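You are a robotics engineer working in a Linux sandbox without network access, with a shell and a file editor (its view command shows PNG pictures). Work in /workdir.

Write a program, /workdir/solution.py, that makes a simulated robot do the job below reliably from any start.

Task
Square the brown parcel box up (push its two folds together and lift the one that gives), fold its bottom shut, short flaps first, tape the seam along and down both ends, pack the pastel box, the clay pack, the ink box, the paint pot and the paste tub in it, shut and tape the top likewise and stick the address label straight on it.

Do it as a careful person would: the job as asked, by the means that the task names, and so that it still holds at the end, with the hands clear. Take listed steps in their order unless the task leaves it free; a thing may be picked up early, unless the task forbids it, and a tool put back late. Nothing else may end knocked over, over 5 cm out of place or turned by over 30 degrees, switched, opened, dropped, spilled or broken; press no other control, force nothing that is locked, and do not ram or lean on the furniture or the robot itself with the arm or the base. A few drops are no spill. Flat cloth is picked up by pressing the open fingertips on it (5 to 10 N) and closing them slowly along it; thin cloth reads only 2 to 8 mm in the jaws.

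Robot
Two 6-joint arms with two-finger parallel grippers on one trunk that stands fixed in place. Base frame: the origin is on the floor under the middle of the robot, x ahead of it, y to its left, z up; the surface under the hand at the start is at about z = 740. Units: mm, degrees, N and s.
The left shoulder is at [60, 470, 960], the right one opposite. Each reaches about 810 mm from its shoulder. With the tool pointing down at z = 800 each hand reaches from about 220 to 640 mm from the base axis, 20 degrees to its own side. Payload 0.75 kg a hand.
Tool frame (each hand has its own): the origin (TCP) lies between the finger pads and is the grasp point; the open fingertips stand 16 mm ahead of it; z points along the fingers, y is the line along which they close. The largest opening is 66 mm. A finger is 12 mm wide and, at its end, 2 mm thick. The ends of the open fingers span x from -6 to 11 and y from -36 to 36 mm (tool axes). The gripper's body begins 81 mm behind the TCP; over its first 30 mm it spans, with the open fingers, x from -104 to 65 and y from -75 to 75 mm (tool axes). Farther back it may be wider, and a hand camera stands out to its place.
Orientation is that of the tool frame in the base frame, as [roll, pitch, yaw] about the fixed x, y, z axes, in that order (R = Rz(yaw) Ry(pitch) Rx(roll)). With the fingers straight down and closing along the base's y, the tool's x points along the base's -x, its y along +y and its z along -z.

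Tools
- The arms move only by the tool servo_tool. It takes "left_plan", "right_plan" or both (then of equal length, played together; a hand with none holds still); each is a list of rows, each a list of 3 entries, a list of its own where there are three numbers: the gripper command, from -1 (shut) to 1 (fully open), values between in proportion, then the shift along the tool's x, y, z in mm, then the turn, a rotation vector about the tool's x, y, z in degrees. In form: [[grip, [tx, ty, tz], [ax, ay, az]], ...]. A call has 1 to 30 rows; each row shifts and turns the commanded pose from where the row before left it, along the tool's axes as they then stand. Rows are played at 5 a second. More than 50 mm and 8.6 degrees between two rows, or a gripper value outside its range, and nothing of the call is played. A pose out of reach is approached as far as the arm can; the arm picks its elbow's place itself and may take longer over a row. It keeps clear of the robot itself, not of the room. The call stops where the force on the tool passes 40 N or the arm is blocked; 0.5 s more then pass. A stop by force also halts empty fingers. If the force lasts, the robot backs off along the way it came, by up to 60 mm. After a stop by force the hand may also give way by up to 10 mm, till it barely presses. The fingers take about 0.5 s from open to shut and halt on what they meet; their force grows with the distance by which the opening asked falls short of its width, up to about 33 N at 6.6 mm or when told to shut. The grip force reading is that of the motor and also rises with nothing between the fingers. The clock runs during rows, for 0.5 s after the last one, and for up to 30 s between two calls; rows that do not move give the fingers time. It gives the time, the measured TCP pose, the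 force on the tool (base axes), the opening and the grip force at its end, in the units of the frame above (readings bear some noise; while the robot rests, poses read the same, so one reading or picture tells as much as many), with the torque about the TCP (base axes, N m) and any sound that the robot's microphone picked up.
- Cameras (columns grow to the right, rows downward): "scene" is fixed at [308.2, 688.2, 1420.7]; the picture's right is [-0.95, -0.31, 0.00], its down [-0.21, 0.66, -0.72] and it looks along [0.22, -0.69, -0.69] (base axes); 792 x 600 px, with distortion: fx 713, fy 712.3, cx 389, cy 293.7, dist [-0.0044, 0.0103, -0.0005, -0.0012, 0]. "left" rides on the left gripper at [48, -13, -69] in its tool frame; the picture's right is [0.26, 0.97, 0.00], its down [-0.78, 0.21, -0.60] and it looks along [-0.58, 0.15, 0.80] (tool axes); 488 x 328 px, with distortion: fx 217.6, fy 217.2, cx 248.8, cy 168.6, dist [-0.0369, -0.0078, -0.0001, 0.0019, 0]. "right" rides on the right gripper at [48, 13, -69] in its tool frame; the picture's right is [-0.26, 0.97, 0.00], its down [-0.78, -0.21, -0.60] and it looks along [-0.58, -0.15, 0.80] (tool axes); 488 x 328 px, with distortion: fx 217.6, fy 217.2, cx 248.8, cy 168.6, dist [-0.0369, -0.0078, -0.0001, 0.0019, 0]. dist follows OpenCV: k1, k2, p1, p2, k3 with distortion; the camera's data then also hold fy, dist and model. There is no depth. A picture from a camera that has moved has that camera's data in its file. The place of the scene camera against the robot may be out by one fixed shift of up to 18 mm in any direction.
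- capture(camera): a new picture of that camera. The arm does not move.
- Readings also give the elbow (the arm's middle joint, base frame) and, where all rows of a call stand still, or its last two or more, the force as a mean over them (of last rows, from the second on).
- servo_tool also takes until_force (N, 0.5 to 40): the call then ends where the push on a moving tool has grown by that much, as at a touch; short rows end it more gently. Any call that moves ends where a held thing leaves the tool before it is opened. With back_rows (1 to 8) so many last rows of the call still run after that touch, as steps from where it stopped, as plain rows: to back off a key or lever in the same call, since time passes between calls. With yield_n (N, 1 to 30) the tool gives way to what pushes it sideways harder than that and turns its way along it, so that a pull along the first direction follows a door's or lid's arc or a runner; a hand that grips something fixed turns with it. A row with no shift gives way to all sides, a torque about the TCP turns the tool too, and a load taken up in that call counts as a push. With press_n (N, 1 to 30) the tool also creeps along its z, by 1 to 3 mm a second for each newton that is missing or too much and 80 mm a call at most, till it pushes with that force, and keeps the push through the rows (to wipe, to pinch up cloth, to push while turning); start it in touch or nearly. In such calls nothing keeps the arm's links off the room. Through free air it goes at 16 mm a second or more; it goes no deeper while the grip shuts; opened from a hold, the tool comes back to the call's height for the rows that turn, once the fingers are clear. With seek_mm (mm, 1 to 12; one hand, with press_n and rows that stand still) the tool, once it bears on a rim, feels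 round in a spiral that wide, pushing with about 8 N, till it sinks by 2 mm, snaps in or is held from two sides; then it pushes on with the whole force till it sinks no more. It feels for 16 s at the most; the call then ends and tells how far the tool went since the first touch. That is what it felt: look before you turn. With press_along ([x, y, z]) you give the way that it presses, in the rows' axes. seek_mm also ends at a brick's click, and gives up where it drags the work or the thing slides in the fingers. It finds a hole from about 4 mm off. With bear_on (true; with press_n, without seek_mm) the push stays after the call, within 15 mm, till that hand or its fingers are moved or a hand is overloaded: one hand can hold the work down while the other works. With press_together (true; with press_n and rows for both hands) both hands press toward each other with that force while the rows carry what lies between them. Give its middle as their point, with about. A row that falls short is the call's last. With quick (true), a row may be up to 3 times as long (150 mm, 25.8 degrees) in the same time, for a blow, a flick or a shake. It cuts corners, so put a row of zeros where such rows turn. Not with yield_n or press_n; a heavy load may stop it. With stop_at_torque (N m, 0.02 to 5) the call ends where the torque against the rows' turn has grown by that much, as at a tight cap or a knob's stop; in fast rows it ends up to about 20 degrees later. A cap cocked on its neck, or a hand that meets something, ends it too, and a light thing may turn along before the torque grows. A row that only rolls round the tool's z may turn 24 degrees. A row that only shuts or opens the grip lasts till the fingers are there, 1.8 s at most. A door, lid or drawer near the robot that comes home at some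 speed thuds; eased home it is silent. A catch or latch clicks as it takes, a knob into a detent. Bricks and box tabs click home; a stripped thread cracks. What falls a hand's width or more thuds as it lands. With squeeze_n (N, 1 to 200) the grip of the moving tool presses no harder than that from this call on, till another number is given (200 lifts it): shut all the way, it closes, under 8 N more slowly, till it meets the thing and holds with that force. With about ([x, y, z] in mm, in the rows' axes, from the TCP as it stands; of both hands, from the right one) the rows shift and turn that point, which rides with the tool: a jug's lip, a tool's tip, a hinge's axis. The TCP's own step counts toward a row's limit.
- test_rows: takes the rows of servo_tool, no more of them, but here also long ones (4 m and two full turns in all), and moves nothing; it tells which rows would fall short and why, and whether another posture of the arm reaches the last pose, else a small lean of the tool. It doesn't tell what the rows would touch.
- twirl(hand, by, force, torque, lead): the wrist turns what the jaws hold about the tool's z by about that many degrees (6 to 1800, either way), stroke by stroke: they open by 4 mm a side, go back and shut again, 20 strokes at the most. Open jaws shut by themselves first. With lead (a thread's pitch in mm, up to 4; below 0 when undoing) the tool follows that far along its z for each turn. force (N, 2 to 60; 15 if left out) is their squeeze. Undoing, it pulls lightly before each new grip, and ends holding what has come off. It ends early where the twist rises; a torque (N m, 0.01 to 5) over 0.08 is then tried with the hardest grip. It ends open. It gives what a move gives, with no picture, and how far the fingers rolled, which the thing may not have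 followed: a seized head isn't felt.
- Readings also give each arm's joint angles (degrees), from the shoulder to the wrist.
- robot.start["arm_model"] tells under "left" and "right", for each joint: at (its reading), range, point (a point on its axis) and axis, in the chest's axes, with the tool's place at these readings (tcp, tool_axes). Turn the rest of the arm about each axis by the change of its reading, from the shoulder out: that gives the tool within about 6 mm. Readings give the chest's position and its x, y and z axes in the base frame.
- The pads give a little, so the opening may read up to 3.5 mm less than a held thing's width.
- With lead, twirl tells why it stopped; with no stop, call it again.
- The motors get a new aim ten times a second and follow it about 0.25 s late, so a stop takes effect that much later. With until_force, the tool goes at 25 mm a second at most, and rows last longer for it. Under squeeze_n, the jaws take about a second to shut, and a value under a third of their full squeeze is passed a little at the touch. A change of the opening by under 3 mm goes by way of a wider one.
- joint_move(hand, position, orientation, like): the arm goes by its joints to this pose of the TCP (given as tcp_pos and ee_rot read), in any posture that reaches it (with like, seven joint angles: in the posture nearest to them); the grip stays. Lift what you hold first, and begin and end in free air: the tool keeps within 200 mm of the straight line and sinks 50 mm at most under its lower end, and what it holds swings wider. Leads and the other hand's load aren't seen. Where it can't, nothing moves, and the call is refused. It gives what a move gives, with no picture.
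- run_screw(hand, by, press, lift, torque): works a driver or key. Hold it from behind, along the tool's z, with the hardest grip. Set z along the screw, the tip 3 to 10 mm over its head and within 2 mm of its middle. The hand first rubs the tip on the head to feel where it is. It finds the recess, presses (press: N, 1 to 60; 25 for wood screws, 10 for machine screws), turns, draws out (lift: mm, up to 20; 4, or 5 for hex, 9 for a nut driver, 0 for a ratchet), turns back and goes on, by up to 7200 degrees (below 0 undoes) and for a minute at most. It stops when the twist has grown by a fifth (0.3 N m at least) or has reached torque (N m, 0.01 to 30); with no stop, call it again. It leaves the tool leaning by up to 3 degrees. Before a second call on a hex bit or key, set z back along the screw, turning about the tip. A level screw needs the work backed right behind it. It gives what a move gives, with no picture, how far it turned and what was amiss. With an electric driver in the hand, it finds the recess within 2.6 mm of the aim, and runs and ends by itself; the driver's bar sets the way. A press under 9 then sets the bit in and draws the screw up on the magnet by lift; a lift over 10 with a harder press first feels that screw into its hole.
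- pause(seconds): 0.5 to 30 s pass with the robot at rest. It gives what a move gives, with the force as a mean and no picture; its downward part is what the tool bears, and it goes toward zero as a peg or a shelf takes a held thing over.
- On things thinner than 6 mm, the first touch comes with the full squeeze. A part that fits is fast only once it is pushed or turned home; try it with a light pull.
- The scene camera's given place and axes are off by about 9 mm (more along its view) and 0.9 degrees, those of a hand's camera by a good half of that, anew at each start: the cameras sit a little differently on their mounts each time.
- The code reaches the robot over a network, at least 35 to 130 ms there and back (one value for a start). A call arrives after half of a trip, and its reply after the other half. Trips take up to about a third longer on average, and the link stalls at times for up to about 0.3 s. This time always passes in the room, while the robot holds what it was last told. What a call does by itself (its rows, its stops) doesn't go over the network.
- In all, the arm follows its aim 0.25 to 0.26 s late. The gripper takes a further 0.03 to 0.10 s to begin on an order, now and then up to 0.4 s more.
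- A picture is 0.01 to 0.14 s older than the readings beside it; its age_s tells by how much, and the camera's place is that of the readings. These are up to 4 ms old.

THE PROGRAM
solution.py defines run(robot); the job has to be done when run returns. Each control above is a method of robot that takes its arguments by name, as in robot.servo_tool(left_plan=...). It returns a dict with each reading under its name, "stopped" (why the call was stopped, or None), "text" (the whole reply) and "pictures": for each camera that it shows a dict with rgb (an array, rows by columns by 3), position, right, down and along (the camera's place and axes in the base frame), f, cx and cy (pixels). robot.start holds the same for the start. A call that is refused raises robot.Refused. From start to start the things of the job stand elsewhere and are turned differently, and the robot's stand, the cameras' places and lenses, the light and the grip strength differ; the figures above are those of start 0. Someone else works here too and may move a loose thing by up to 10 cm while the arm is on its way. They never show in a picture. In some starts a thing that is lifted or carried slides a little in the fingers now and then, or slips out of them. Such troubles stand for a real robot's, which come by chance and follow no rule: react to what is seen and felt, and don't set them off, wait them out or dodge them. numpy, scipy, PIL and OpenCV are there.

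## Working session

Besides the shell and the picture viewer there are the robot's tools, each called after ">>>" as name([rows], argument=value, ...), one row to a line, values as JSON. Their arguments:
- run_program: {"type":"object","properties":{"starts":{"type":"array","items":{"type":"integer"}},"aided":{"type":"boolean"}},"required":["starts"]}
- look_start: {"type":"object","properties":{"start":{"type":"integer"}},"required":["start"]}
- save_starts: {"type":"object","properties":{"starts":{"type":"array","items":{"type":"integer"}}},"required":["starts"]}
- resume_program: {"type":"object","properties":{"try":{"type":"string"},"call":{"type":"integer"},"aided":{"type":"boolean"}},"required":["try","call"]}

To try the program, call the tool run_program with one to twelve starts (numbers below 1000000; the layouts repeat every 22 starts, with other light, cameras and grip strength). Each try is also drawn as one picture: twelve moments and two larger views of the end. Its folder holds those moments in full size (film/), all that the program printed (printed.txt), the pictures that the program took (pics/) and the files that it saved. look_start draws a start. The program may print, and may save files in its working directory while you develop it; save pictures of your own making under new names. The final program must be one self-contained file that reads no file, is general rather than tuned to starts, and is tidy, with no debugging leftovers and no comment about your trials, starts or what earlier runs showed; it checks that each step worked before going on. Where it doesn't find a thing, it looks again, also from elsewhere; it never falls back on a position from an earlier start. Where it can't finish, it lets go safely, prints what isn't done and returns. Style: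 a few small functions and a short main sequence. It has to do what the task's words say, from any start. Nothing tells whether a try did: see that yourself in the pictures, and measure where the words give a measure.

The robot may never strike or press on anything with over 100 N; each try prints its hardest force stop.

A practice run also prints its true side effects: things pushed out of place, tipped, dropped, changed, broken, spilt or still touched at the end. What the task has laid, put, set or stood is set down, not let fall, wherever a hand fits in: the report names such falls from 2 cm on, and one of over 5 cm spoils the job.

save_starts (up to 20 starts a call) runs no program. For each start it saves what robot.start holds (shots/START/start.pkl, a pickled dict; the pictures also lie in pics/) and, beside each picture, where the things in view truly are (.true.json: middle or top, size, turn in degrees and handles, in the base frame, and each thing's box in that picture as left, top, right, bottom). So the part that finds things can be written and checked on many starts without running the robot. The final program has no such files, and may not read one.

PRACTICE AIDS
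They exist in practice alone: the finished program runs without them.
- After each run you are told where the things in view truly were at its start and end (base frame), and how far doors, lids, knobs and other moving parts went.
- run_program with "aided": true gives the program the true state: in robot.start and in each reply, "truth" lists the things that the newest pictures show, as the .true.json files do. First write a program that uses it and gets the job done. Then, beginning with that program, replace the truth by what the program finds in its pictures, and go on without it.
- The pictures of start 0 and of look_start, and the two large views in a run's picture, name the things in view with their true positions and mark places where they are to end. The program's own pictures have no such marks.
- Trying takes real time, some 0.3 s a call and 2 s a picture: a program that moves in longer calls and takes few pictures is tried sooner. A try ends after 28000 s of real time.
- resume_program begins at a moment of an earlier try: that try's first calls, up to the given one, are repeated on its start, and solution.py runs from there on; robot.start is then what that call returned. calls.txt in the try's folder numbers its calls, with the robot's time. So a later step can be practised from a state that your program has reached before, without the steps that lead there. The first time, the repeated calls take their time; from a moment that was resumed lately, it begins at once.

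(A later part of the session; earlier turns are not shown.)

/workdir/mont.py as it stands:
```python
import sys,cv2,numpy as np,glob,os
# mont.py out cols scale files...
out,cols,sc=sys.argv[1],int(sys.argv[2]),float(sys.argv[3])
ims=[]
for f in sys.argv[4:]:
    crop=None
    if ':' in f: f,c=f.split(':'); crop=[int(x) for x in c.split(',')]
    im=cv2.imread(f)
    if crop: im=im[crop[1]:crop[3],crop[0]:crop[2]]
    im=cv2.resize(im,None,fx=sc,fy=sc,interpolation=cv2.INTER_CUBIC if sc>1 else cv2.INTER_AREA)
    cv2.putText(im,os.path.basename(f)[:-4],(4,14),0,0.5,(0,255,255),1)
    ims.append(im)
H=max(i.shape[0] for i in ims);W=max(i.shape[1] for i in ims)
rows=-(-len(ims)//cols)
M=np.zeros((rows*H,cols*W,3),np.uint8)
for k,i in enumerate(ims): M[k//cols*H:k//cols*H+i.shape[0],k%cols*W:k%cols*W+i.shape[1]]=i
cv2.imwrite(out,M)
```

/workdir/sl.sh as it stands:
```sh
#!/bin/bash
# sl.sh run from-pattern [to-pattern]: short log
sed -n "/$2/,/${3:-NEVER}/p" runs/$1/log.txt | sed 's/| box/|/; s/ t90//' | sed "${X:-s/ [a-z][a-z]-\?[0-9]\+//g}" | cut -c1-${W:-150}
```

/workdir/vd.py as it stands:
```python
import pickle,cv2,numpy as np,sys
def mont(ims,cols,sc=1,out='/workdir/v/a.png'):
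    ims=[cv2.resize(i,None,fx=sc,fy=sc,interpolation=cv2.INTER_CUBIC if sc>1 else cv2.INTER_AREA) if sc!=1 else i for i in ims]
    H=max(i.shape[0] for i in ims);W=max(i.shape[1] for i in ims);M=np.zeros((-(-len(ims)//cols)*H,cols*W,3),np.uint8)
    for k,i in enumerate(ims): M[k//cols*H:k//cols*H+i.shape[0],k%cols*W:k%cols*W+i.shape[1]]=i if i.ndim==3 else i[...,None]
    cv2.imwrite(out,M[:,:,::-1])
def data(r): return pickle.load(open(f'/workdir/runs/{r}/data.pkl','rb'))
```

View /workdir/v/a.png

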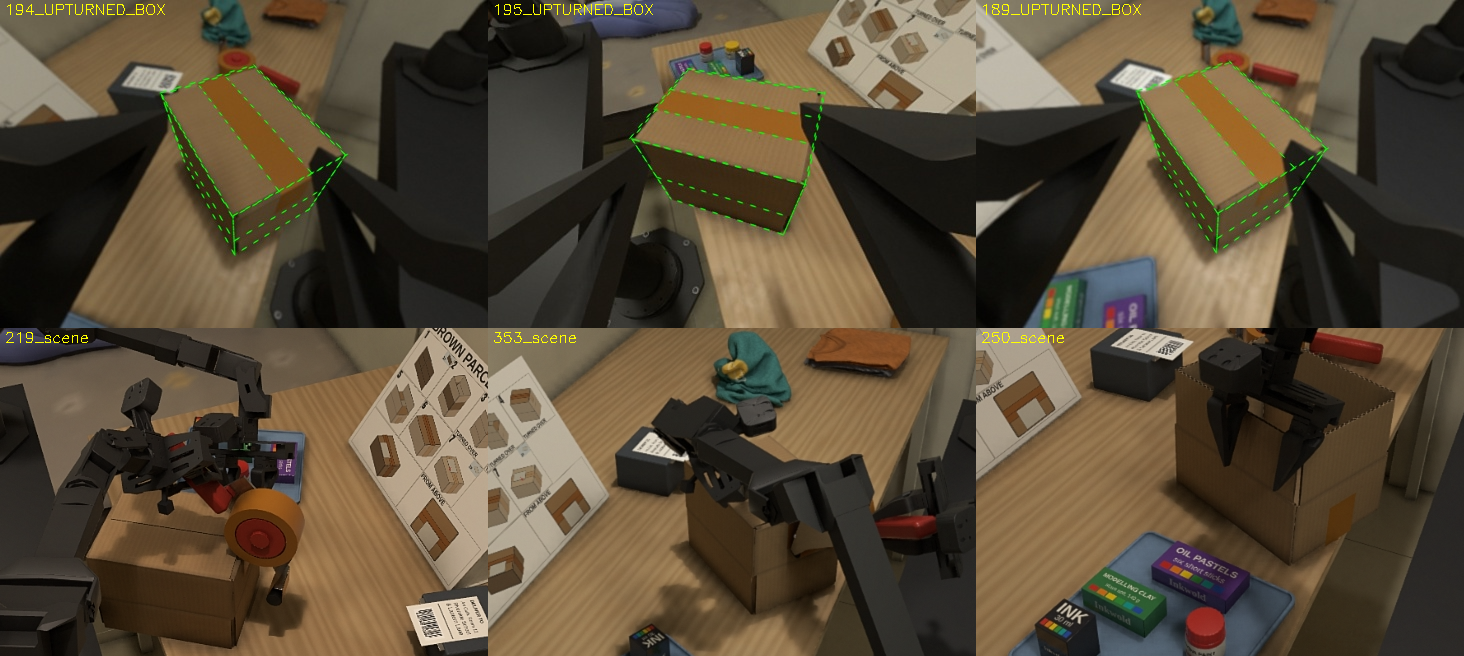

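```bash
cd /workdir; W=130 ./sl.sh 086_start9 "tape_seam\|run_tape" "along_the_seam:7" | grep -v rip | tail -22; echo; grep -h "up_the_far_end:\(2\|9\|11\)\|fit orange" runs/086_start{1,6,8,13,16}/log.txt | sed 's/ l:.* RO/ RO/; s/ err.*//' | cut -c1-110 | head -32; echo; W=130 ./sl.sh 086_start6 "#30[0-9]" | tail -8
```

```text
#142 run_tape:3 t303 w22 RO[173 -25 59] ld[0 0 0] gun[241 -27 200] foot37 t97
#143 run_tape:5 t304 w22 RO[134 1 25] ld[0 0 0] gun[183 13 173] foot18 t92
 fit orange #144 left ok q0.56 n25 s9 x[49.2 -10. -0.9] err[-22.6 36.7 33.1] 0.1s
#145 run_tape:5 t305 w22 RO[138 0 27] ld[2 -1 0] gun[187 8 167] foot13
 fit orange #146 left ok q0.56 n25 s9 x[49.1 -11.5 -1.3] err[-22.7 35.2 32.7] 0.1s
#147 up_the_far_end:2 t307 w22 RO[138 1 -46] ld[2 -1 -2] gun[202 9 86] foot-73
#148 up_the_far_end:3 t308 w22 RO[124 0 -49] ld[3 -1 -3] gun[188 10 82] foot-77
#149 up_the_far_end:4 t309 w22 l:[392 -27 918] e[2 1 10] F[-4 4 21] w50 RO[122 -1 -47] ld[3 -1 -1] gun[184 7 85] foot-74
#150 up_the_far_end:7 t310 w23 RO[103 2 -40] ld[0 -5 0] gun[178 9 89] foot-68 t91
#151 up_the_far_end:7 t312 w23 RO[100 -3 -42] ld[0 -6 -4] gun[174 2 87] foot-68 t91
#152 up_the_far_end:7 t313 w24 RO[95 -3 -32] ld[0 -4 -6] gun[170 4 99] foot-56
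#153 up_the_far_end:7 t314 w25 RO[89 0 -19] ld[0 -2 -7] gun[165 7 112] foot-45 t88
#154 up_the_far_end:7 t316 w25 RO[88 -2 -18] ld[0 -3 -9] gun[163 6 115] foot-43 t87
#155 up_the_far_end:7 t317 w25 RO[85 0 -1] ld[0 -1 -6] gun[162 6 131] foot-27 t87
#156 up_the_far_end:9 t320 w22 RO[103 -2 23] ld[0 -1 -7] gun[168 3 151] foot-8 t89
#157 up_the_far_end:11 t321 w22 l:[391 -28 918] e[2 0 10] F[-3 5 20] w50 RO[103 5 17] ld[0 2 0] gun[166 6 145] foot-14 t88
#158 along_the_seam:5 t322 w22 RO[109 -4 16] ld[0 4 0] gun[166 3 146] foot-15 t86
#159 along_the_seam:5 t324 w22 RO[118 -13 -3] ld[-2 7 0] gun[166 -1 132] foot-26 t84
#160 along_the_seam:5 t326 w24 RO[98 -8 -18] ld[-12 15 0] gun[137 6 121] foot-44 t85
#161 along_the_seam:5 t328 w24 RO[92 -4 -26] ld[-20 19 0] gun[126 7 117] foot-50 t82
 WARN along_the_seam:7 {'arms': (-9 3)}
EXC Trouble('stopped in row 6 (right hand): the arm was blocked; the commanded pose is now the measured one') ['tape_bottom:1253' 

 fit orange #148 left ok q0.44 n26 s6 x[48. -13.7 -1.5]
 fit orange #150 left ok q0.44 n26 s6 x[47.7 -13.7 -2. ]
#151 up_the_far_end:2 t306 w22 RO[139 0 -42] ld[0 0 5] gun[204 -2 92] foot-67 t91
#160 up_the_far_end:9 t318 w22 RO[104 -1 20] ld[0 -1 -4] gun[169 -3 152] foot-7 t91
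#161 up_the_far_end:11 t319 w22 RO[103 4 13] ld[0 2 0] gun[168 1 145] foot-14 t90
 fit orange #213 left ok q0.46 n26 s6 x[48.7 -11.4 -1.4]
 fit orange #215 left ok q0.45 n26 s6 x[48.5 -11.9 -2.3]
#216 up_the_far_end:2 t436 w22 RO[140 0 -45] ld[1 0 2] gun[205 0 89] foot-70 t90
#225 up_the_far_end:9 t448 w22 RO[103 -1 21] ld[0 -2 -2] gun[168 -3 154] foot-5 t90
#226 up_the_far_end:11 t450 w22 RO[103 6 13] ld[0 2 0] gun[168 2 144] foot-15 t90
 fit orange #280 left ok q0.46 n26 s6 x[48.9 -13.1 -1.6]
 fit orange #282 left ok q0.45 n26 s7 x[48.5 -13. -2.5]
#283 up_the_far_end:2 t568 w22 RO[141 1 -43] ld[1 -1 3] gun[206 0 92] foot-68 t91
#292 up_the_far_end:9 t581 w22 RO[103 -1 21] ld[0 -2 -4] gun[168 -2 154] foot-5 t91
#293 up_the_far_end:11 t582 w22 RO[103 5 12] ld[0 2 0] gun[169 2 145] foot-15 t90
 fit orange #148 left ok q0.51 n28 s8 x[48.4 -9.6 -1.4]
 fit orange #150 left ok q0.50 n28 s8 x[48.6 -10.3 -1.5]
#151 up_the_far_end:2 t312 w22 RO[140 1 -45] ld[1 -1 2] gun[207 -1 87] foot-72 t90
#160 up_the_far_end:9 t324 w22 RO[103 -1 21] ld[0 -2 -3] gun[171 -2 151] foot-7 t90
#161 up_the_far_end:11 t326 w22 RO[103 6 14] ld[0 2 0] gun[171 2 145] foot-14 t90
 fit orange #213 left ok q0.50 n26 s7 x[48. -11.2 -0.9]
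 fit orange #215 left ok q0.49 n26 s8 x[47.9 -12.1 -1.3]
#216 up_the_far_end:2 t445 w22 RO[140 0 -41] ld[0 -1 4] gun[207 -2 93] foot-66 t91
#225 up_the_far_end:9 t457 w22 RO[103 -1 22] ld[0 -2 -3] gun[171 -2 154] foot-5 t90
#226 up_the_far_end:11 t459 w22 RO[103 7 13] ld[0 2 0] gun[170 2 145] foot-14 t90
 fit orange #279 left ok q0.49 n26 s7 x[47.3 -8.3 -0.8]
 fit orange #281 left ok q0.49 n26 s7 x[47.2 -9.3 -1.4]
#282 up_the_far_end:2 t580 w22 RO[141 1 -42] ld[1 0 2] gun[209 -2 92] foot-68 t91
#291 up_the_far_end:9 t593 w22 RO[103 0 21] ld[0 -2 -4] gun[172 -3 153] foot-5 t91
#292 up_the_far_end:11 t594 w22 RO[102 5 14] ld[0 2 0] gun[171 2 146] foot-13 t90
 fit orange #145 left ok q0.50 n26 s8 x[46.3 -11.4 -0.5]
 fit orange #147 left ok q0.54 n25 s8 x[46.4 -13.2 -0.5]

#305 down_the_near_end:3 t625 w22 RO[-131 12 15] ld[0 0 0] gun[-205 7 137] foot-9 t93
 WARN down_the_near_end:5 {'right reach': (-5 5)}
#306 down_the_near_end:5 t627 w22 RO[-132 15 -2] ld[0 0 0] gun[-218 7 110] foot-26 t93
 WARN down_the_near_end:5 {'right reach': (-1 0)}
#307 down_the_near_end:5 t628 w22 RO[-133 0 -8] ld[-1 -9 -5] gun[-220 -4 104] foot-31 t92
 TEXT [('left_joint angles' [36.6 41.8 0.0 57.7 41.6 74.7 -113.2]) ('right_joint angles' [94.4 58.8 0.0 30.9 -68.8 84.9 22.8]) ("l
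#308 down_the_near_end:6 t630 w22 l:[428 20 925] e[0 0 0] F[4 -2 3] w33 RO[-126 -7 -51] ld[-2 -9 -6] gun[-214 -4 59] foot-74
EXC Trouble('stopped in row 3 (right hand): the force on the tool passed its limit at 40 N (the readings are from after the stop);
```

```bash
cd /workdir; tail -7 runs/086_start3/log.txt | cut -c1-330; echo; tail -16 runs/086_start4/log.txt | cut -c1-420; echo; W=150 X='s/ |.*//' ./sl.sh 086_start8 "fit ink" | grep "ink\|pick_good:1[5-9]" | tail -14;  tail -5 runs/086_start16/log.txt | cut -c1-200
```

```text
== make_room #20 real 26
#21 make_room:12 t46 l:[358 9 885] e[1 -1 4] F[-2 4 0] w0 r:[371 -257 881] e[1 1 2] F[-3 -2 0] w0 | box[399 -77 742] y-96 t0
#22 make_room:12 t47 l:[347 10 873] e[1 -1 3] F[-2 2 0] w0 r:[365 -271 872] e[2 1 2] F[-3 -2 0] w0 | box[399 -77 742] y-96 t0
#23 make_room:13 t48 l:[347 12 767] e[1 1 2] F[1 -1 2] w0 r:[365 -269 767] e[2 2 2] F[1 0 1] w0 | box[399 -77 742] y-96 t0
 TEXT [('left_joint angles' [56.6 39.5 0.0 92.7 6.8 26.9 100.3]) ('right_joint angles' [29.6 22.7 0.0 122.6 12.6 30.0 -65.0]) ("left joints allow a turn about the tool's z of" [270.0 -70.0]) ("right joints allow a turn about the tool's z of" [240.0 -110.0])] .0] / chest position: [0.1 -0.0 960.0] / chest axes: [[1.0 0.0 0.0] [0.
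#24 make_room:14 t50 l:[346 14 748] e[0 0 0] F[0 0 1] w0 r:[364 -270 753] e[0 0 0] F[0 1 2] w0 | box[399 -77 742] y-96 t0
EXC Trouble('stopped in row 3 (right hand): the force on the tool passed its limit at 43 N (the readings are from after the stop); the commanded pose is now the measured one') ['make_room:832' 'move:278' 'play:78' 'play:291']

#71 look:2 t156 l:[439 25 1022] e[-1 0 2] F[2 -2 -2] w66 r:[440 -197 1021] e[1 0 1] F[4 2 1] w66 | box[476 -27 742] y-90 t0 lw56
 fit LYING_BOX #73 left ok q0.62 n129 s48 x[471.9 -27.1 -0.3 58. ] err[-4.1 -0.1 -0.3 1.6] 0.3s
 fit LYING_BOX #74 right ok q0.66 n91 s37 x[472.7 -26.7 -0.2 57.9] err[-3.3 0.3 -0.2 1.5] 0.1s
== stand #74 real 100
#75 stand_up:7 t165 l:[346 301 1024] e[-1 -1 3] F[3 -3 0] w66 r:[357 -154 946] e[0 5 5] F[1 0 2] w66 | box[476 -27 742] y-90 t0 rw56
#76 stand_up:7 t166 l:[319 328 1027] e[-1 -2 3] F[3 -1 1] w66 r:[338 -114 967] e[-2 5 5] F[0 1 2] w66 | box[476 -27 742] y-90 t0 lw56
#77 stand_up:8 t168 r:[338 -114 896] e[-2 5 4] F[0 1 2] w66 | box[476 -27 742] y-90 t0 lw56
#78 stand_up:9 t169 r:[390 -104 879] e[-1 5 4] F[-2 -3 2] w66 | box[476 -27 742] y-90 t0 lw56
#79 stand_up:10 t170 r:[391 -105 889] e[0 4 3] F[0 0 -4] w66 | box[476 -27 742] y-90 t0 lw56
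#80 pinch_flap:1 t171 r:[391 -106 891] e[1 4 5] F[0 1 0] w3 | box[475 -19 747] y-92 t4 bb-9 lw52
#81 stand_up:12 t172 r:[380 -106 947] e[0 4 3] F[0 1 -3] w3 | box[425 -40 779] y-91 t18 lw61
#82 stand_up:14 t179 r:[392 -134 982] e[2 -1 1] F[5 4 0] w3 | box[432 43 932] y-178 t107 lw67
#83 stand_up:16 t182 r:[382 -111 964] e[-4 10 21] F[-8 -4 15] w3 | box[421 53 879] y-178 t94 lw67
 TEXT [('left_joint angles' [30.0 -12.4 0.0 106.9 -1.0 84.7 31.5]) ('right_joint angles' [50.7 16.8 0.0 84.3 -5.7 66.1 51.7]) ("right joints allow a turn about the tool's z of" [120.0 -220.0])] f reach approached as far as the arm can: row 1 (row 1: the arm can't take that pose from this posture; short by 0.0 mm and 3.0 degrees) / right joints allow a turn about the tool's z of: [120.0 -220.0] / chest position: [0.0 
#84 stand_up:17 t184 r:[381 -110 964] e[0 0 0] F[-1 -1 -1] w53 | box[407 59 866] y-173 t90 lw66
EXC Trouble('a hand fell short') ['stand:966' 'stand_up:915' 'grip:324' 'move:278' 'play:78' 'play:291']

#335 pick_good:18 t684 l:[451 251 988] e[0 1 0] F[1 -1 -2] w66
 fit ink #338 left NO q0.37 n6 s1 x[293.8 201.5 60.1] err[-162.2 -38.5 18.1] 0.2s
 fit ink #342 left ok q0.37 n13 s2 x[450.8 252.1 3.8] err[-5.2 12.1 -38.2] 0.2s
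 fit ink #347 left NO q0.28 n26 s2 x[450.1 254.6 2.5] err[-5.9 14.6 -39.5] 0.1s
#348 pick_good:18 t713 l:[451 253 988] e[0 2 0] F[1 0 -2] w66
 fit ink #351 left NO q0.37 n6 s1 x[293.1 200.5 60.1] err[-162.9 -39.5 18.1] 0.2s
 fit ink #355 left ok q0.37 n12 s2 x[451.3 255.7 27.1] err[-4.7 15.7 -14.9] 0.2s
 fit ink #358 left NO q0.30 n26 s3 x[450.3 251.6 27.3] err[-5.7 11.6 -14.7] 0.1s
#359 pick_good:18 t740 l:[451 256 988] e[0 1 0] F[1 0 -2] w66
 fit ink #362 left NO q0.37 n6 s1 x[293.3 201.4 60.1] err[-162.7 -38.6 18.1] 0.2s
 fit ink #366 left ok q0.37 n13 s2 x[451.4 251.6 3.4] err[-4.6 11.6 -38.6] 0.2s
 fit ink #369 left NO q0.30 n26 s2 x[450.3 254.3 2.1] err[-5.7 14.3 -39.9] 0.1s
#370 pick_good:18 t768 l:[452 252 989] e[0 2 0] F[1 0 -3] w66
EXC Trouble('I cannot get hold of the ink box') ['pack:1430' 'pack_good:1423']
#211 pick_good:6 t437 l:[392 198 925] e[1 -2 1] F[-3 4 -1] w66 | box[412 101 787] y-25 t90 fb90 lb90 lw89
#212 pick_good:6 t439 l:[357 175 920] e[-1 0 1] F[-4 4 -1] w66 | box[412 101 787] y-25 t90 fb90 lb90 lw89
 TEXT [('left_joint angles' [52.3 28.1 0.0 86.7 -14.9 77.4 132.9]) ('right_joint angles' [28.4 -11.4 0.0 106.4 -1.2 84.3 27.6]) ("left joints allow a turn about the tool's z of" [300.0 -40.0])] est po
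#213 pick_good:7 t441 l:[361 169 867] e[0 0 0] F[-1 2 3] w66 | box[414 99 787] y-25 t90 fb90 lb90 lw89
EXC Trouble('stopped in row 3 (left hand): the force on the tool passed its limit at 46 N (the readings are from after the stop); the commanded pose is now the measured one') ['pack:1430' 'pack_good:1
```

```bash
cd /workdir; grep -rhoi "out of reach.\{0,330\}" runs/*/printed.txt runs/*/log.txt 2>/dev/null | sort | uniq | head -8; ls runs/086_start8/ov | grep ink | head -12 | tr '\n' ' '; python3 mont.py v/a.png 3 1.0 $(ls runs/086_start8/ov/*ink* | head -3) runs/086_start8/ov/3{38,42,47}_ink.jpg
```

```text
OUT OF REACH go left [ 508.6   27.7 1053.6]
OUT OF REACH go left [486.8 -21.9 938.5] 659.764964001661
OUT OF REACH left [ 466.   -31.  1005.2] 606.2462630680805
OUT OF REACH left [ 470.4  -24.9 1033.6] 615.9165132347158
OUT OF REACH right [ 186.4  124.8 1121.5] 620.3547004726657
OUT OF REACH right [ 190.3  121.7 1092.8] 605.6536256717327
OUT OF REACH right [ 601.  -181.4 1141.9] 610.8206948818045
OUT OF REACH right [ 609.2 -120.   980.3] 620.134759871695
278_ink.jpg 296_ink.jpg 316_ink.jpg 320_ink.jpg 323_ink.jpg 327_ink.jpg 331_ink.jpg 334_ink.jpg 338_ink.jpg 342_ink.jpg 347_ink.jpg 351_ink.jpg 
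```

View /workdir/v/a.png

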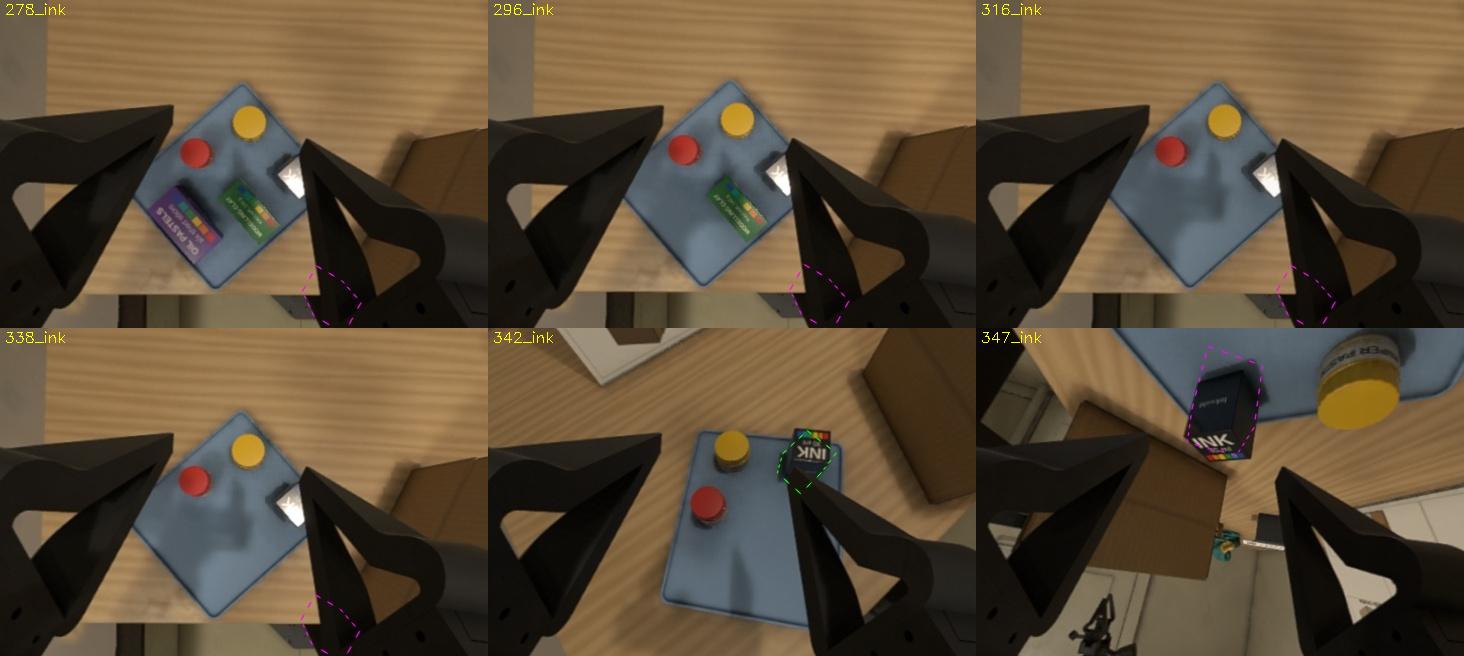

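```bash
cd /workdir; cat rep.py; grep -c "fit ink" runs/08*/log.txt | grep -v ":0"
```

```text
exec(''.join(open('/workdir/src/'+f).read() for f in('a_base.py','b_vision.py','c_models.py')))
import pickle,time,copy
from vd import *
np.set_printoptions(precision=1,suppress=True,linewidth=200)
class Fake:
    def capture(s,camera): return {'pictures':{camera:s.d['pic']}}
def setup(D):
    r=Fake();r.start=D[0]['r'];a=Arms(r);return a,Eyes(a)
def at(a,d): a.robot.d=d;a.reply=d['r']
def over(v,model,x,col=(0,255,0),im=None):
    im=v.rgb.copy() if im is None else im;G=model.groups(*x[:-6]);W=outline(v,G,x[-6:])
    if len(W):
      for a,b in np.clip(v.pixels(W@v.local(np.vstack(G),x[-6:])),-2000,2000): cv2.line(im,tuple((a*16).astype(int)),tuple(((a+b)*8).astype(int)),col,1,cv2.LINE_AA,4)
    return im
def blobs(view,colour,z,centre,within):
    n,_,st,c=cv2.connectedComponentsWithStats(cv2.morphologyEx(((view.mask(colour)>.5)&(view.covered==0)).astype(np.uint8),cv2.MORPH_CLOSE,np.ones((7,7))))
    P=[view.ground(c[i],z)[:2] for i in np.argsort(-st[1:,4])+1 if st[i,4]>120]
    return [p for p in P if np.hypot(*(p-centre))<within][:3]
runs/083_start0/log.txt:6
runs/083_start9/log.txt:4
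runs/086_start16/log.txt:1
runs/086_start8/log.txt:17
```

```bash
cd /workdir; wc -l src/*.py; cat src/a_base.py
```

```text
  330 src/a_base.py
  284 src/b_vision.py
   83 src/c_models.py
  111 src/d_look.py
  165 src/e_box.py
  291 src/f_tape.py
  172 src/g_pack.py
   77 src/h_label.py
   31 src/z_main.py
 1544 total
"""Square up a parcel box, tape its bottom, pack it, tape its top and label it."""
import math
from collections import namedtuple

import cv2
import numpy as np
from scipy.linalg import block_diag
from scipy.ndimage import map_coordinates
from scipy.spatial.transform import Rotation

TABLE = 740
X, Y, Z = np.eye(3)
NONE = np.zeros(3)
OPEN, SHUT = 1, -1
HANDS = ("left", "right")


class Trouble(Exception):
    """A step did not go as it should."""


class Slipped(Trouble):
    """What a hand held has left it."""


# ---------------------------------------------------------------- geometry

def vec(*values):
    return np.array(values, float)


def unit(v):
    return np.asarray(v, float) / np.linalg.norm(v)


def cos(degrees):
    return math.cos(math.radians(degrees))


def sin(degrees):
    return math.sin(math.radians(degrees))


def heading(v):
    return math.degrees(math.atan2(v[1], v[0]))


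def wrap(degrees):
    return (np.asarray(degrees) + 180) % 360 - 180


def turn(rotvec):
    return cv2.Rodrigues(np.radians(np.asarray(rotvec, float)))[0]


def rotvec(R):
    return Rotation.from_matrix(R).as_rotvec(degrees=True)


def Rx(degrees):
    return turn(degrees * X)


def Ry(degrees):
    return turn(degrees * Y)


def Rz(degrees):
    return turn(degrees * Z)


def frame(z, x=None, y=None):
    """Axes with z as given and x or y as near as possible to the direction given."""
    z = unit(z)
    x = unit(np.cross(y, z) if x is None else x - z * np.dot(x, z))
    return np.array([x, np.cross(z, x), z]).T


DOWN = frame(-Z, y=Y)


class Place:
    """A spot and heading on the table; calling it turns local coordinates into base coordinates."""

    def __init__(self, x, y, yaw):
        self.pose, self.yaw = vec(x, y, yaw), yaw
        self.origin, self.R = vec(x, y, TABLE), Rz(yaw)
        self.u, self.v = self.R[:, 0], self.R[:, 1]

    def __call__(self, u, v, z):
        return self.origin + self.R @ vec(u, v, z)

    def local(self, point):
        return (point - self.origin) @ self.R

    def carry(self, groups):
        return [self.origin + np.asarray(points, float) @ self.R.T for points in groups]

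    def near(self, pose, mm, degrees):
        return np.hypot(*(self.pose - pose)[:2]) < mm and abs(wrap(self.yaw - pose[2])) < degrees

    def lean(self, along, across, bracket):
        """Fingers down, the hand leaning toward +u and +v, its bracket at a heading from u."""
        z = vec(-sin(along) / cos(along), -sin(across) / cos(across), -1)
        return self.R @ frame(z, x=-vec(cos(bracket), sin(bracket), 0))


# ---------------------------------------------------------------- arm model

SHOULDER = {"left": vec(60, 470, 960), "right": vec(60, -470, 960)}
SIDE = {"left": -1, "right": 1}
ELBOW, FOREARM, HAND, FINGERTIP, REACH = vec(59.55, 0, 300), 300, 199.8, 16, 602
LOWEST, HIGHEST = vec(-175, -104, 2, -175, 8, -175), vec(175, 70, 178, 175, 126, 175)
STIFFNESS = vec(60, 265, 227, 14, 37, 10)       # N m per radian
FRICTION = vec(.11, .28, .42, .2, .22, .2)      # degrees by which a joint trails its command


def links(hand, q):
    """Elbow, wrist, TCP, tool axes and the six joint axes at these joint angles."""
    side = SIDE[hand]
    R1 = Rz(side * q[0])
    R3 = R1 @ Ry(q[1] + q[2])
    R4 = R3 @ Rz(side * q[3])
    R6 = R4 @ Ry(q[4]) @ Rz(side * q[5])
    elbow = SHOULDER[hand] + R1 @ Ry(q[1]) @ ELBOW
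    wrist = elbow + FOREARM * R3[:, 2]
    axes = np.array([side * Z, R1[:, 1], R1[:, 1], side * R3[:, 2], R4[:, 1], side * R6[:, 2]])
    return elbow, wrist, wrist + HAND * R6[:, 2], R6, axes


def forward(hand, q):
    return links(hand, q)[2:4]


def stretch(hand, p, R):
    return np.linalg.norm(p - HAND * R[:, 2] - SHOULDER[hand])


def inverse(hand, p, R):
    wrist = p - HAND * R[:, 2] - SHOULDER[hand]
    upper, kink = np.linalg.norm(ELBOW), heading(ELBOW[::-2])
    bend = math.degrees(math.acos(np.clip((wrist @ wrist - upper ** 2 - FOREARM ** 2) / (2 * upper * FOREARM), -1, 1)))
    lift = heading((wrist[2], np.hypot(*wrist[:2]))) - heading((upper + FOREARM * cos(bend), FOREARM * sin(bend)))
    M = (Rz(heading(wrist)) @ Ry(lift + bend)).T @ R
    side = SIDE[hand]
    return vec(side * heading(wrist), lift - kink, bend + kink, side * heading(M[:, 2]),
               heading((M[2, 2], np.hypot(*M[:2, 2]))), side * heading((-M[2, 0], M[2, 1])))


def margin(hand, p, R):
    """Millimetres of reach or degrees of a joint's range that are left, whichever is less."""
    q = inverse(hand, p, R)
    return min(REACH - stretch(hand, p, R), (q - LOWEST).min(), (HIGHEST - q).min())


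def within_reach(hand, p, R, spare=0):
    """The tool axes, leant toward the shoulder as far as it takes to reach p."""
    axis = np.cross(R[:, 2], p - SHOULDER[hand])
    for degrees in np.arange(0, 45, .5):
        leant = turn(degrees * unit(axis)) @ R
        if stretch(hand, p, leant) <= REACH - spare:
            return leant
    raise Trouble(f"the {hand} hand cannot reach {np.round(p)}")


def jacobian(hand, q, point):
    """Shift of a point on the tool (mm) and turn of the tool (degrees) per degree of each joint."""
    elbow, wrist, _, _, axes = links(hand, q)
    pivots = np.array([SHOULDER[hand], SHOULDER[hand], elbow, wrist, wrist, wrist])
    return np.hstack([np.radians(np.cross(axes, point - pivots)), axes]).T


def joint_lead(hand, q, way):
    """Degrees by which the command must lead each joint to make up for friction and sag."""
    elbow, wrist, _, R, axes = links(hand, q)
    masses = ((wrist + 100 * R[:, 2], .9), ((elbow + wrist) / 2, .9), ((SHOULDER[hand] + elbow) / 2, .8))
    shoulder = sum(np.cross(at - SHOULDER[hand], -.00981 * kg * Z) for at, kg in masses) @ axes[1]
    forearm = np.cross(100 * R[:, 2], -.00883 * Z) @ axes[3]
    return (FRICTION + vec(0, .065 * abs(shoulder), 0, 0, 0, 0)) * way - vec(0, .13 * shoulder + .1, .33, .45 * forearm, 0, 0)


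# ---------------------------------------------------------------- motion

# A way point: TCP, tool axes, gripper command and the force to push with. None keeps what was.
To = namedtuple("To", "p R grip push", defaults=(None,) * 4)


def tip(p, R, grip=None, push=None):
    """The way point that puts the fingertips at p."""
    return To(p - FINGERTIP * R[:, 2], R, grip, push)


def together(*stages):
    """Stages that each give a way point for both hands, as each hand's way."""
    return {hand: [stage[hand] for stage in stages] for hand in HANDS}


class Arm:
    """Turns true way points into the rows that bring a soft, miscalibrated arm there."""

    def __init__(self, hand, read):
        self.hand, self.sent = hand, read
        self.aim = To(*read, OPEN, NONE)
        self.offsets, self.shift = np.zeros(6), NONE
        self.way, self.trim, self.sag = np.zeros(6), np.zeros(6), np.zeros(6)
        self.q = inverse(hand, *read)
        self.hold()

    def hold(self, contact=NONE, weight=0, centre=NONE):
        """Say where the held tool touches the work and where its weight hangs (tool axes)."""
        self.contact, self.weight, self.centre = contact, weight, centre

    def true(self, p, R):
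        p, R = forward(self.hand, inverse(self.hand, p, R) + self.offsets)
        return p + self.shift, R

    def joints(self, p, R):
        return inverse(self.hand, p - self.shift, within_reach(self.hand, p - self.shift, R))

    def row(self, to):
        q = self.joints(to.p, to.R)
        change = wrap(q - self.q)
        self.way = np.clip(self.way + change / .15, -1, 1)
        self.trim = self.trim * np.exp(-np.abs(change).max() / 25)
        torque = sum(jacobian(self.hand, q, to.p + to.R @ at)[:3].T @ force
                     for at, force in ((self.contact, to.push), (self.centre, self.weight * Z)))
        give = np.degrees(np.degrees(torque) / 1000 / STIFFNESS)
        p, R = forward(self.hand, q - self.offsets + joint_lead(self.hand, q, self.way) + self.trim + self.sag + give)
        p0, R0 = self.sent
        shift, spin = R0.T @ (p - p0), rotvec(R0.T @ R)
        share = 1 / max(1, np.linalg.norm(shift) / 49.5, np.linalg.norm(spin) / 8.5)
        self.sent, self.aim, self.q = (p0 + R0 @ shift * share, R0 @ turn(spin * share)), to, q
        return [float(to.grip), (shift * share).tolist(), (spin * share).tolist()]


def between(a, b, t):
    return To(a.p + (b.p - a.p) * t, a.R @ turn(rotvec(a.R.T @ b.R) * t), b.grip, a.push + (b.push - a.push) * t)


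class Arms:
    """Both arms, moved in true coordinates."""

    def __init__(self, robot):
        self.robot, self.reply, self.heard = robot, robot.start, ""
        self.arm = {hand: Arm(hand, self.read(hand)) for hand in HANDS}

    def read(self, hand):
        R = Rotation.from_euler("xyz", self.reply[hand + "_ee_rot"], degrees=True).as_matrix()
        return vec(*self.reply[hand + "_tcp_pos"]), R

    def pose(self, hand):
        return self.arm[hand].true(*self.read(hand))

    def fingertip(self, hand):
        p, R = self.pose(hand)
        return p + FINGERTIP * R[:, 2]

    def aim(self, hand):
        return self.arm[hand].aim

    def width(self, hand):
        return self.reply[hand + "_width"]

    def move(self, step=36, swing=6.5, squeeze=None, **ways):
        """Straight lines through each hand's way points, at most step mm and swing degrees a row."""
        ways = {hand: way if isinstance(way, list) else [way] for hand, way in ways.items()}
        now, points = {hand: self.aim(hand) for hand in ways}, {hand: [] for hand in ways}
        for leg in range(max(map(len, ways.values()))):
            goal = {hand: To(*(old if new is None else new for old, new in zip(now[hand], way[min(leg, len(way) - 1)])))
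                    for hand, way in ways.items()}
            rows = max(max(np.linalg.norm(b.p - a.p) / step, np.linalg.norm(rotvec(a.R.T @ b.R)) / swing,
                           np.linalg.norm(b.push - a.push) / 3, 1) for a, b in zip(now.values(), goal.values()))
            rows = math.ceil(rows - 1e-6)
            for hand in ways:
                points[hand] += [between(now[hand], goal[hand], (k + 1) / rows) for k in range(rows)]
            now = goal
        for first in range(0, max(map(len, points.values())), 30):
            self.play({hand: way[first:first + 30] for hand, way in points.items()}, squeeze)

    def play(self, points, squeeze):
        for hand, way in points.items():
            for to in way:
                self.arm[hand].joints(to.p, to.R)
        plans = {hand + "_plan": [self.arm[hand].row(to) for to in way] for hand, way in points.items()}
        self.reply = self.robot.servo_tool(**plans, **({"squeeze_n": squeeze} if squeeze else {}))
        self.heard += "".join(line for line in self.reply["text"].splitlines() if "heard" in line)
        if self.reply["stopped"] or "out of reach" in self.reply["text"]:
            for hand, arm in self.arm.items():
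                arm.sent, arm.aim = self.read(hand), To(*self.pose(hand), arm.aim.grip, NONE)
            why = self.reply["stopped"] or "a hand fell short"
            raise (Slipped if "left the tool" in why else Trouble)(why)

    def go(self, **goals):
        """Through free air, each joint turning evenly; how far the arm then lags teaches how it sags."""
        ends = {hand: (self.arm[hand].q, self.arm[hand].joints(to.p, to.R)) for hand, to in goals.items()}
        for rows in range(2, 120):
            paths = {hand: [forward(hand, q) for q in np.linspace(*qs, rows + 1)] for hand, qs in ends.items()}
            if all(np.abs(b - a).max() <= 12 * rows for a, b in ends.values()) and all(
                    np.linalg.norm(b[0] - a[0]) <= 42 and np.trace(a[1].T @ b[1]) >= 1 + 2 * cos(7.6)
                    for path in paths.values() for a, b in zip(path, path[1:])):
                break
        self.move(60, 9, **{hand: [To(p + self.arm[hand].shift, R, goals[hand].grip, NONE) for p, R in path[1:]]
                            for hand, path in paths.items()})
        for hand in goals:
            self.arm[hand].sag += .3 * np.clip(self.lag(hand), -1, 1)

    def lag(self, hand):
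        return wrap(self.arm[hand].q - self.arm[hand].joints(*self.pose(hand)))

    def settle(self, *hands):
        """Trim away what is left between the aim and the reading."""
        for _ in range(2):
            off = [hand for hand in hands if np.linalg.norm(self.pose(hand)[0] - self.aim(hand).p) > 1.5]
            if not off:
                return
            for hand in off:
                arm, error = self.arm[hand], self.lag(hand)
                error[np.abs(error) < .07] = 0
                arm.trim = arm.trim + np.clip(np.where(error * arm.way < np.abs(error) / 2, .6, 1) * error, -1.5, 1.5)
                arm.way = np.where(error != 0, np.sign(error), arm.way)
            self.move(**{hand: [To(), To()] for hand in off})

    def grip(self, hand, grip):
        self.move(**{hand: To(grip=grip)})

    def shove(self, hand, shift, **how):
        self.move(**{hand: To(self.aim(hand).p + shift, push=NONE)}, **how)

    def rest(self, seconds=.5):
        self.reply = self.robot.pause(seconds=seconds)
```

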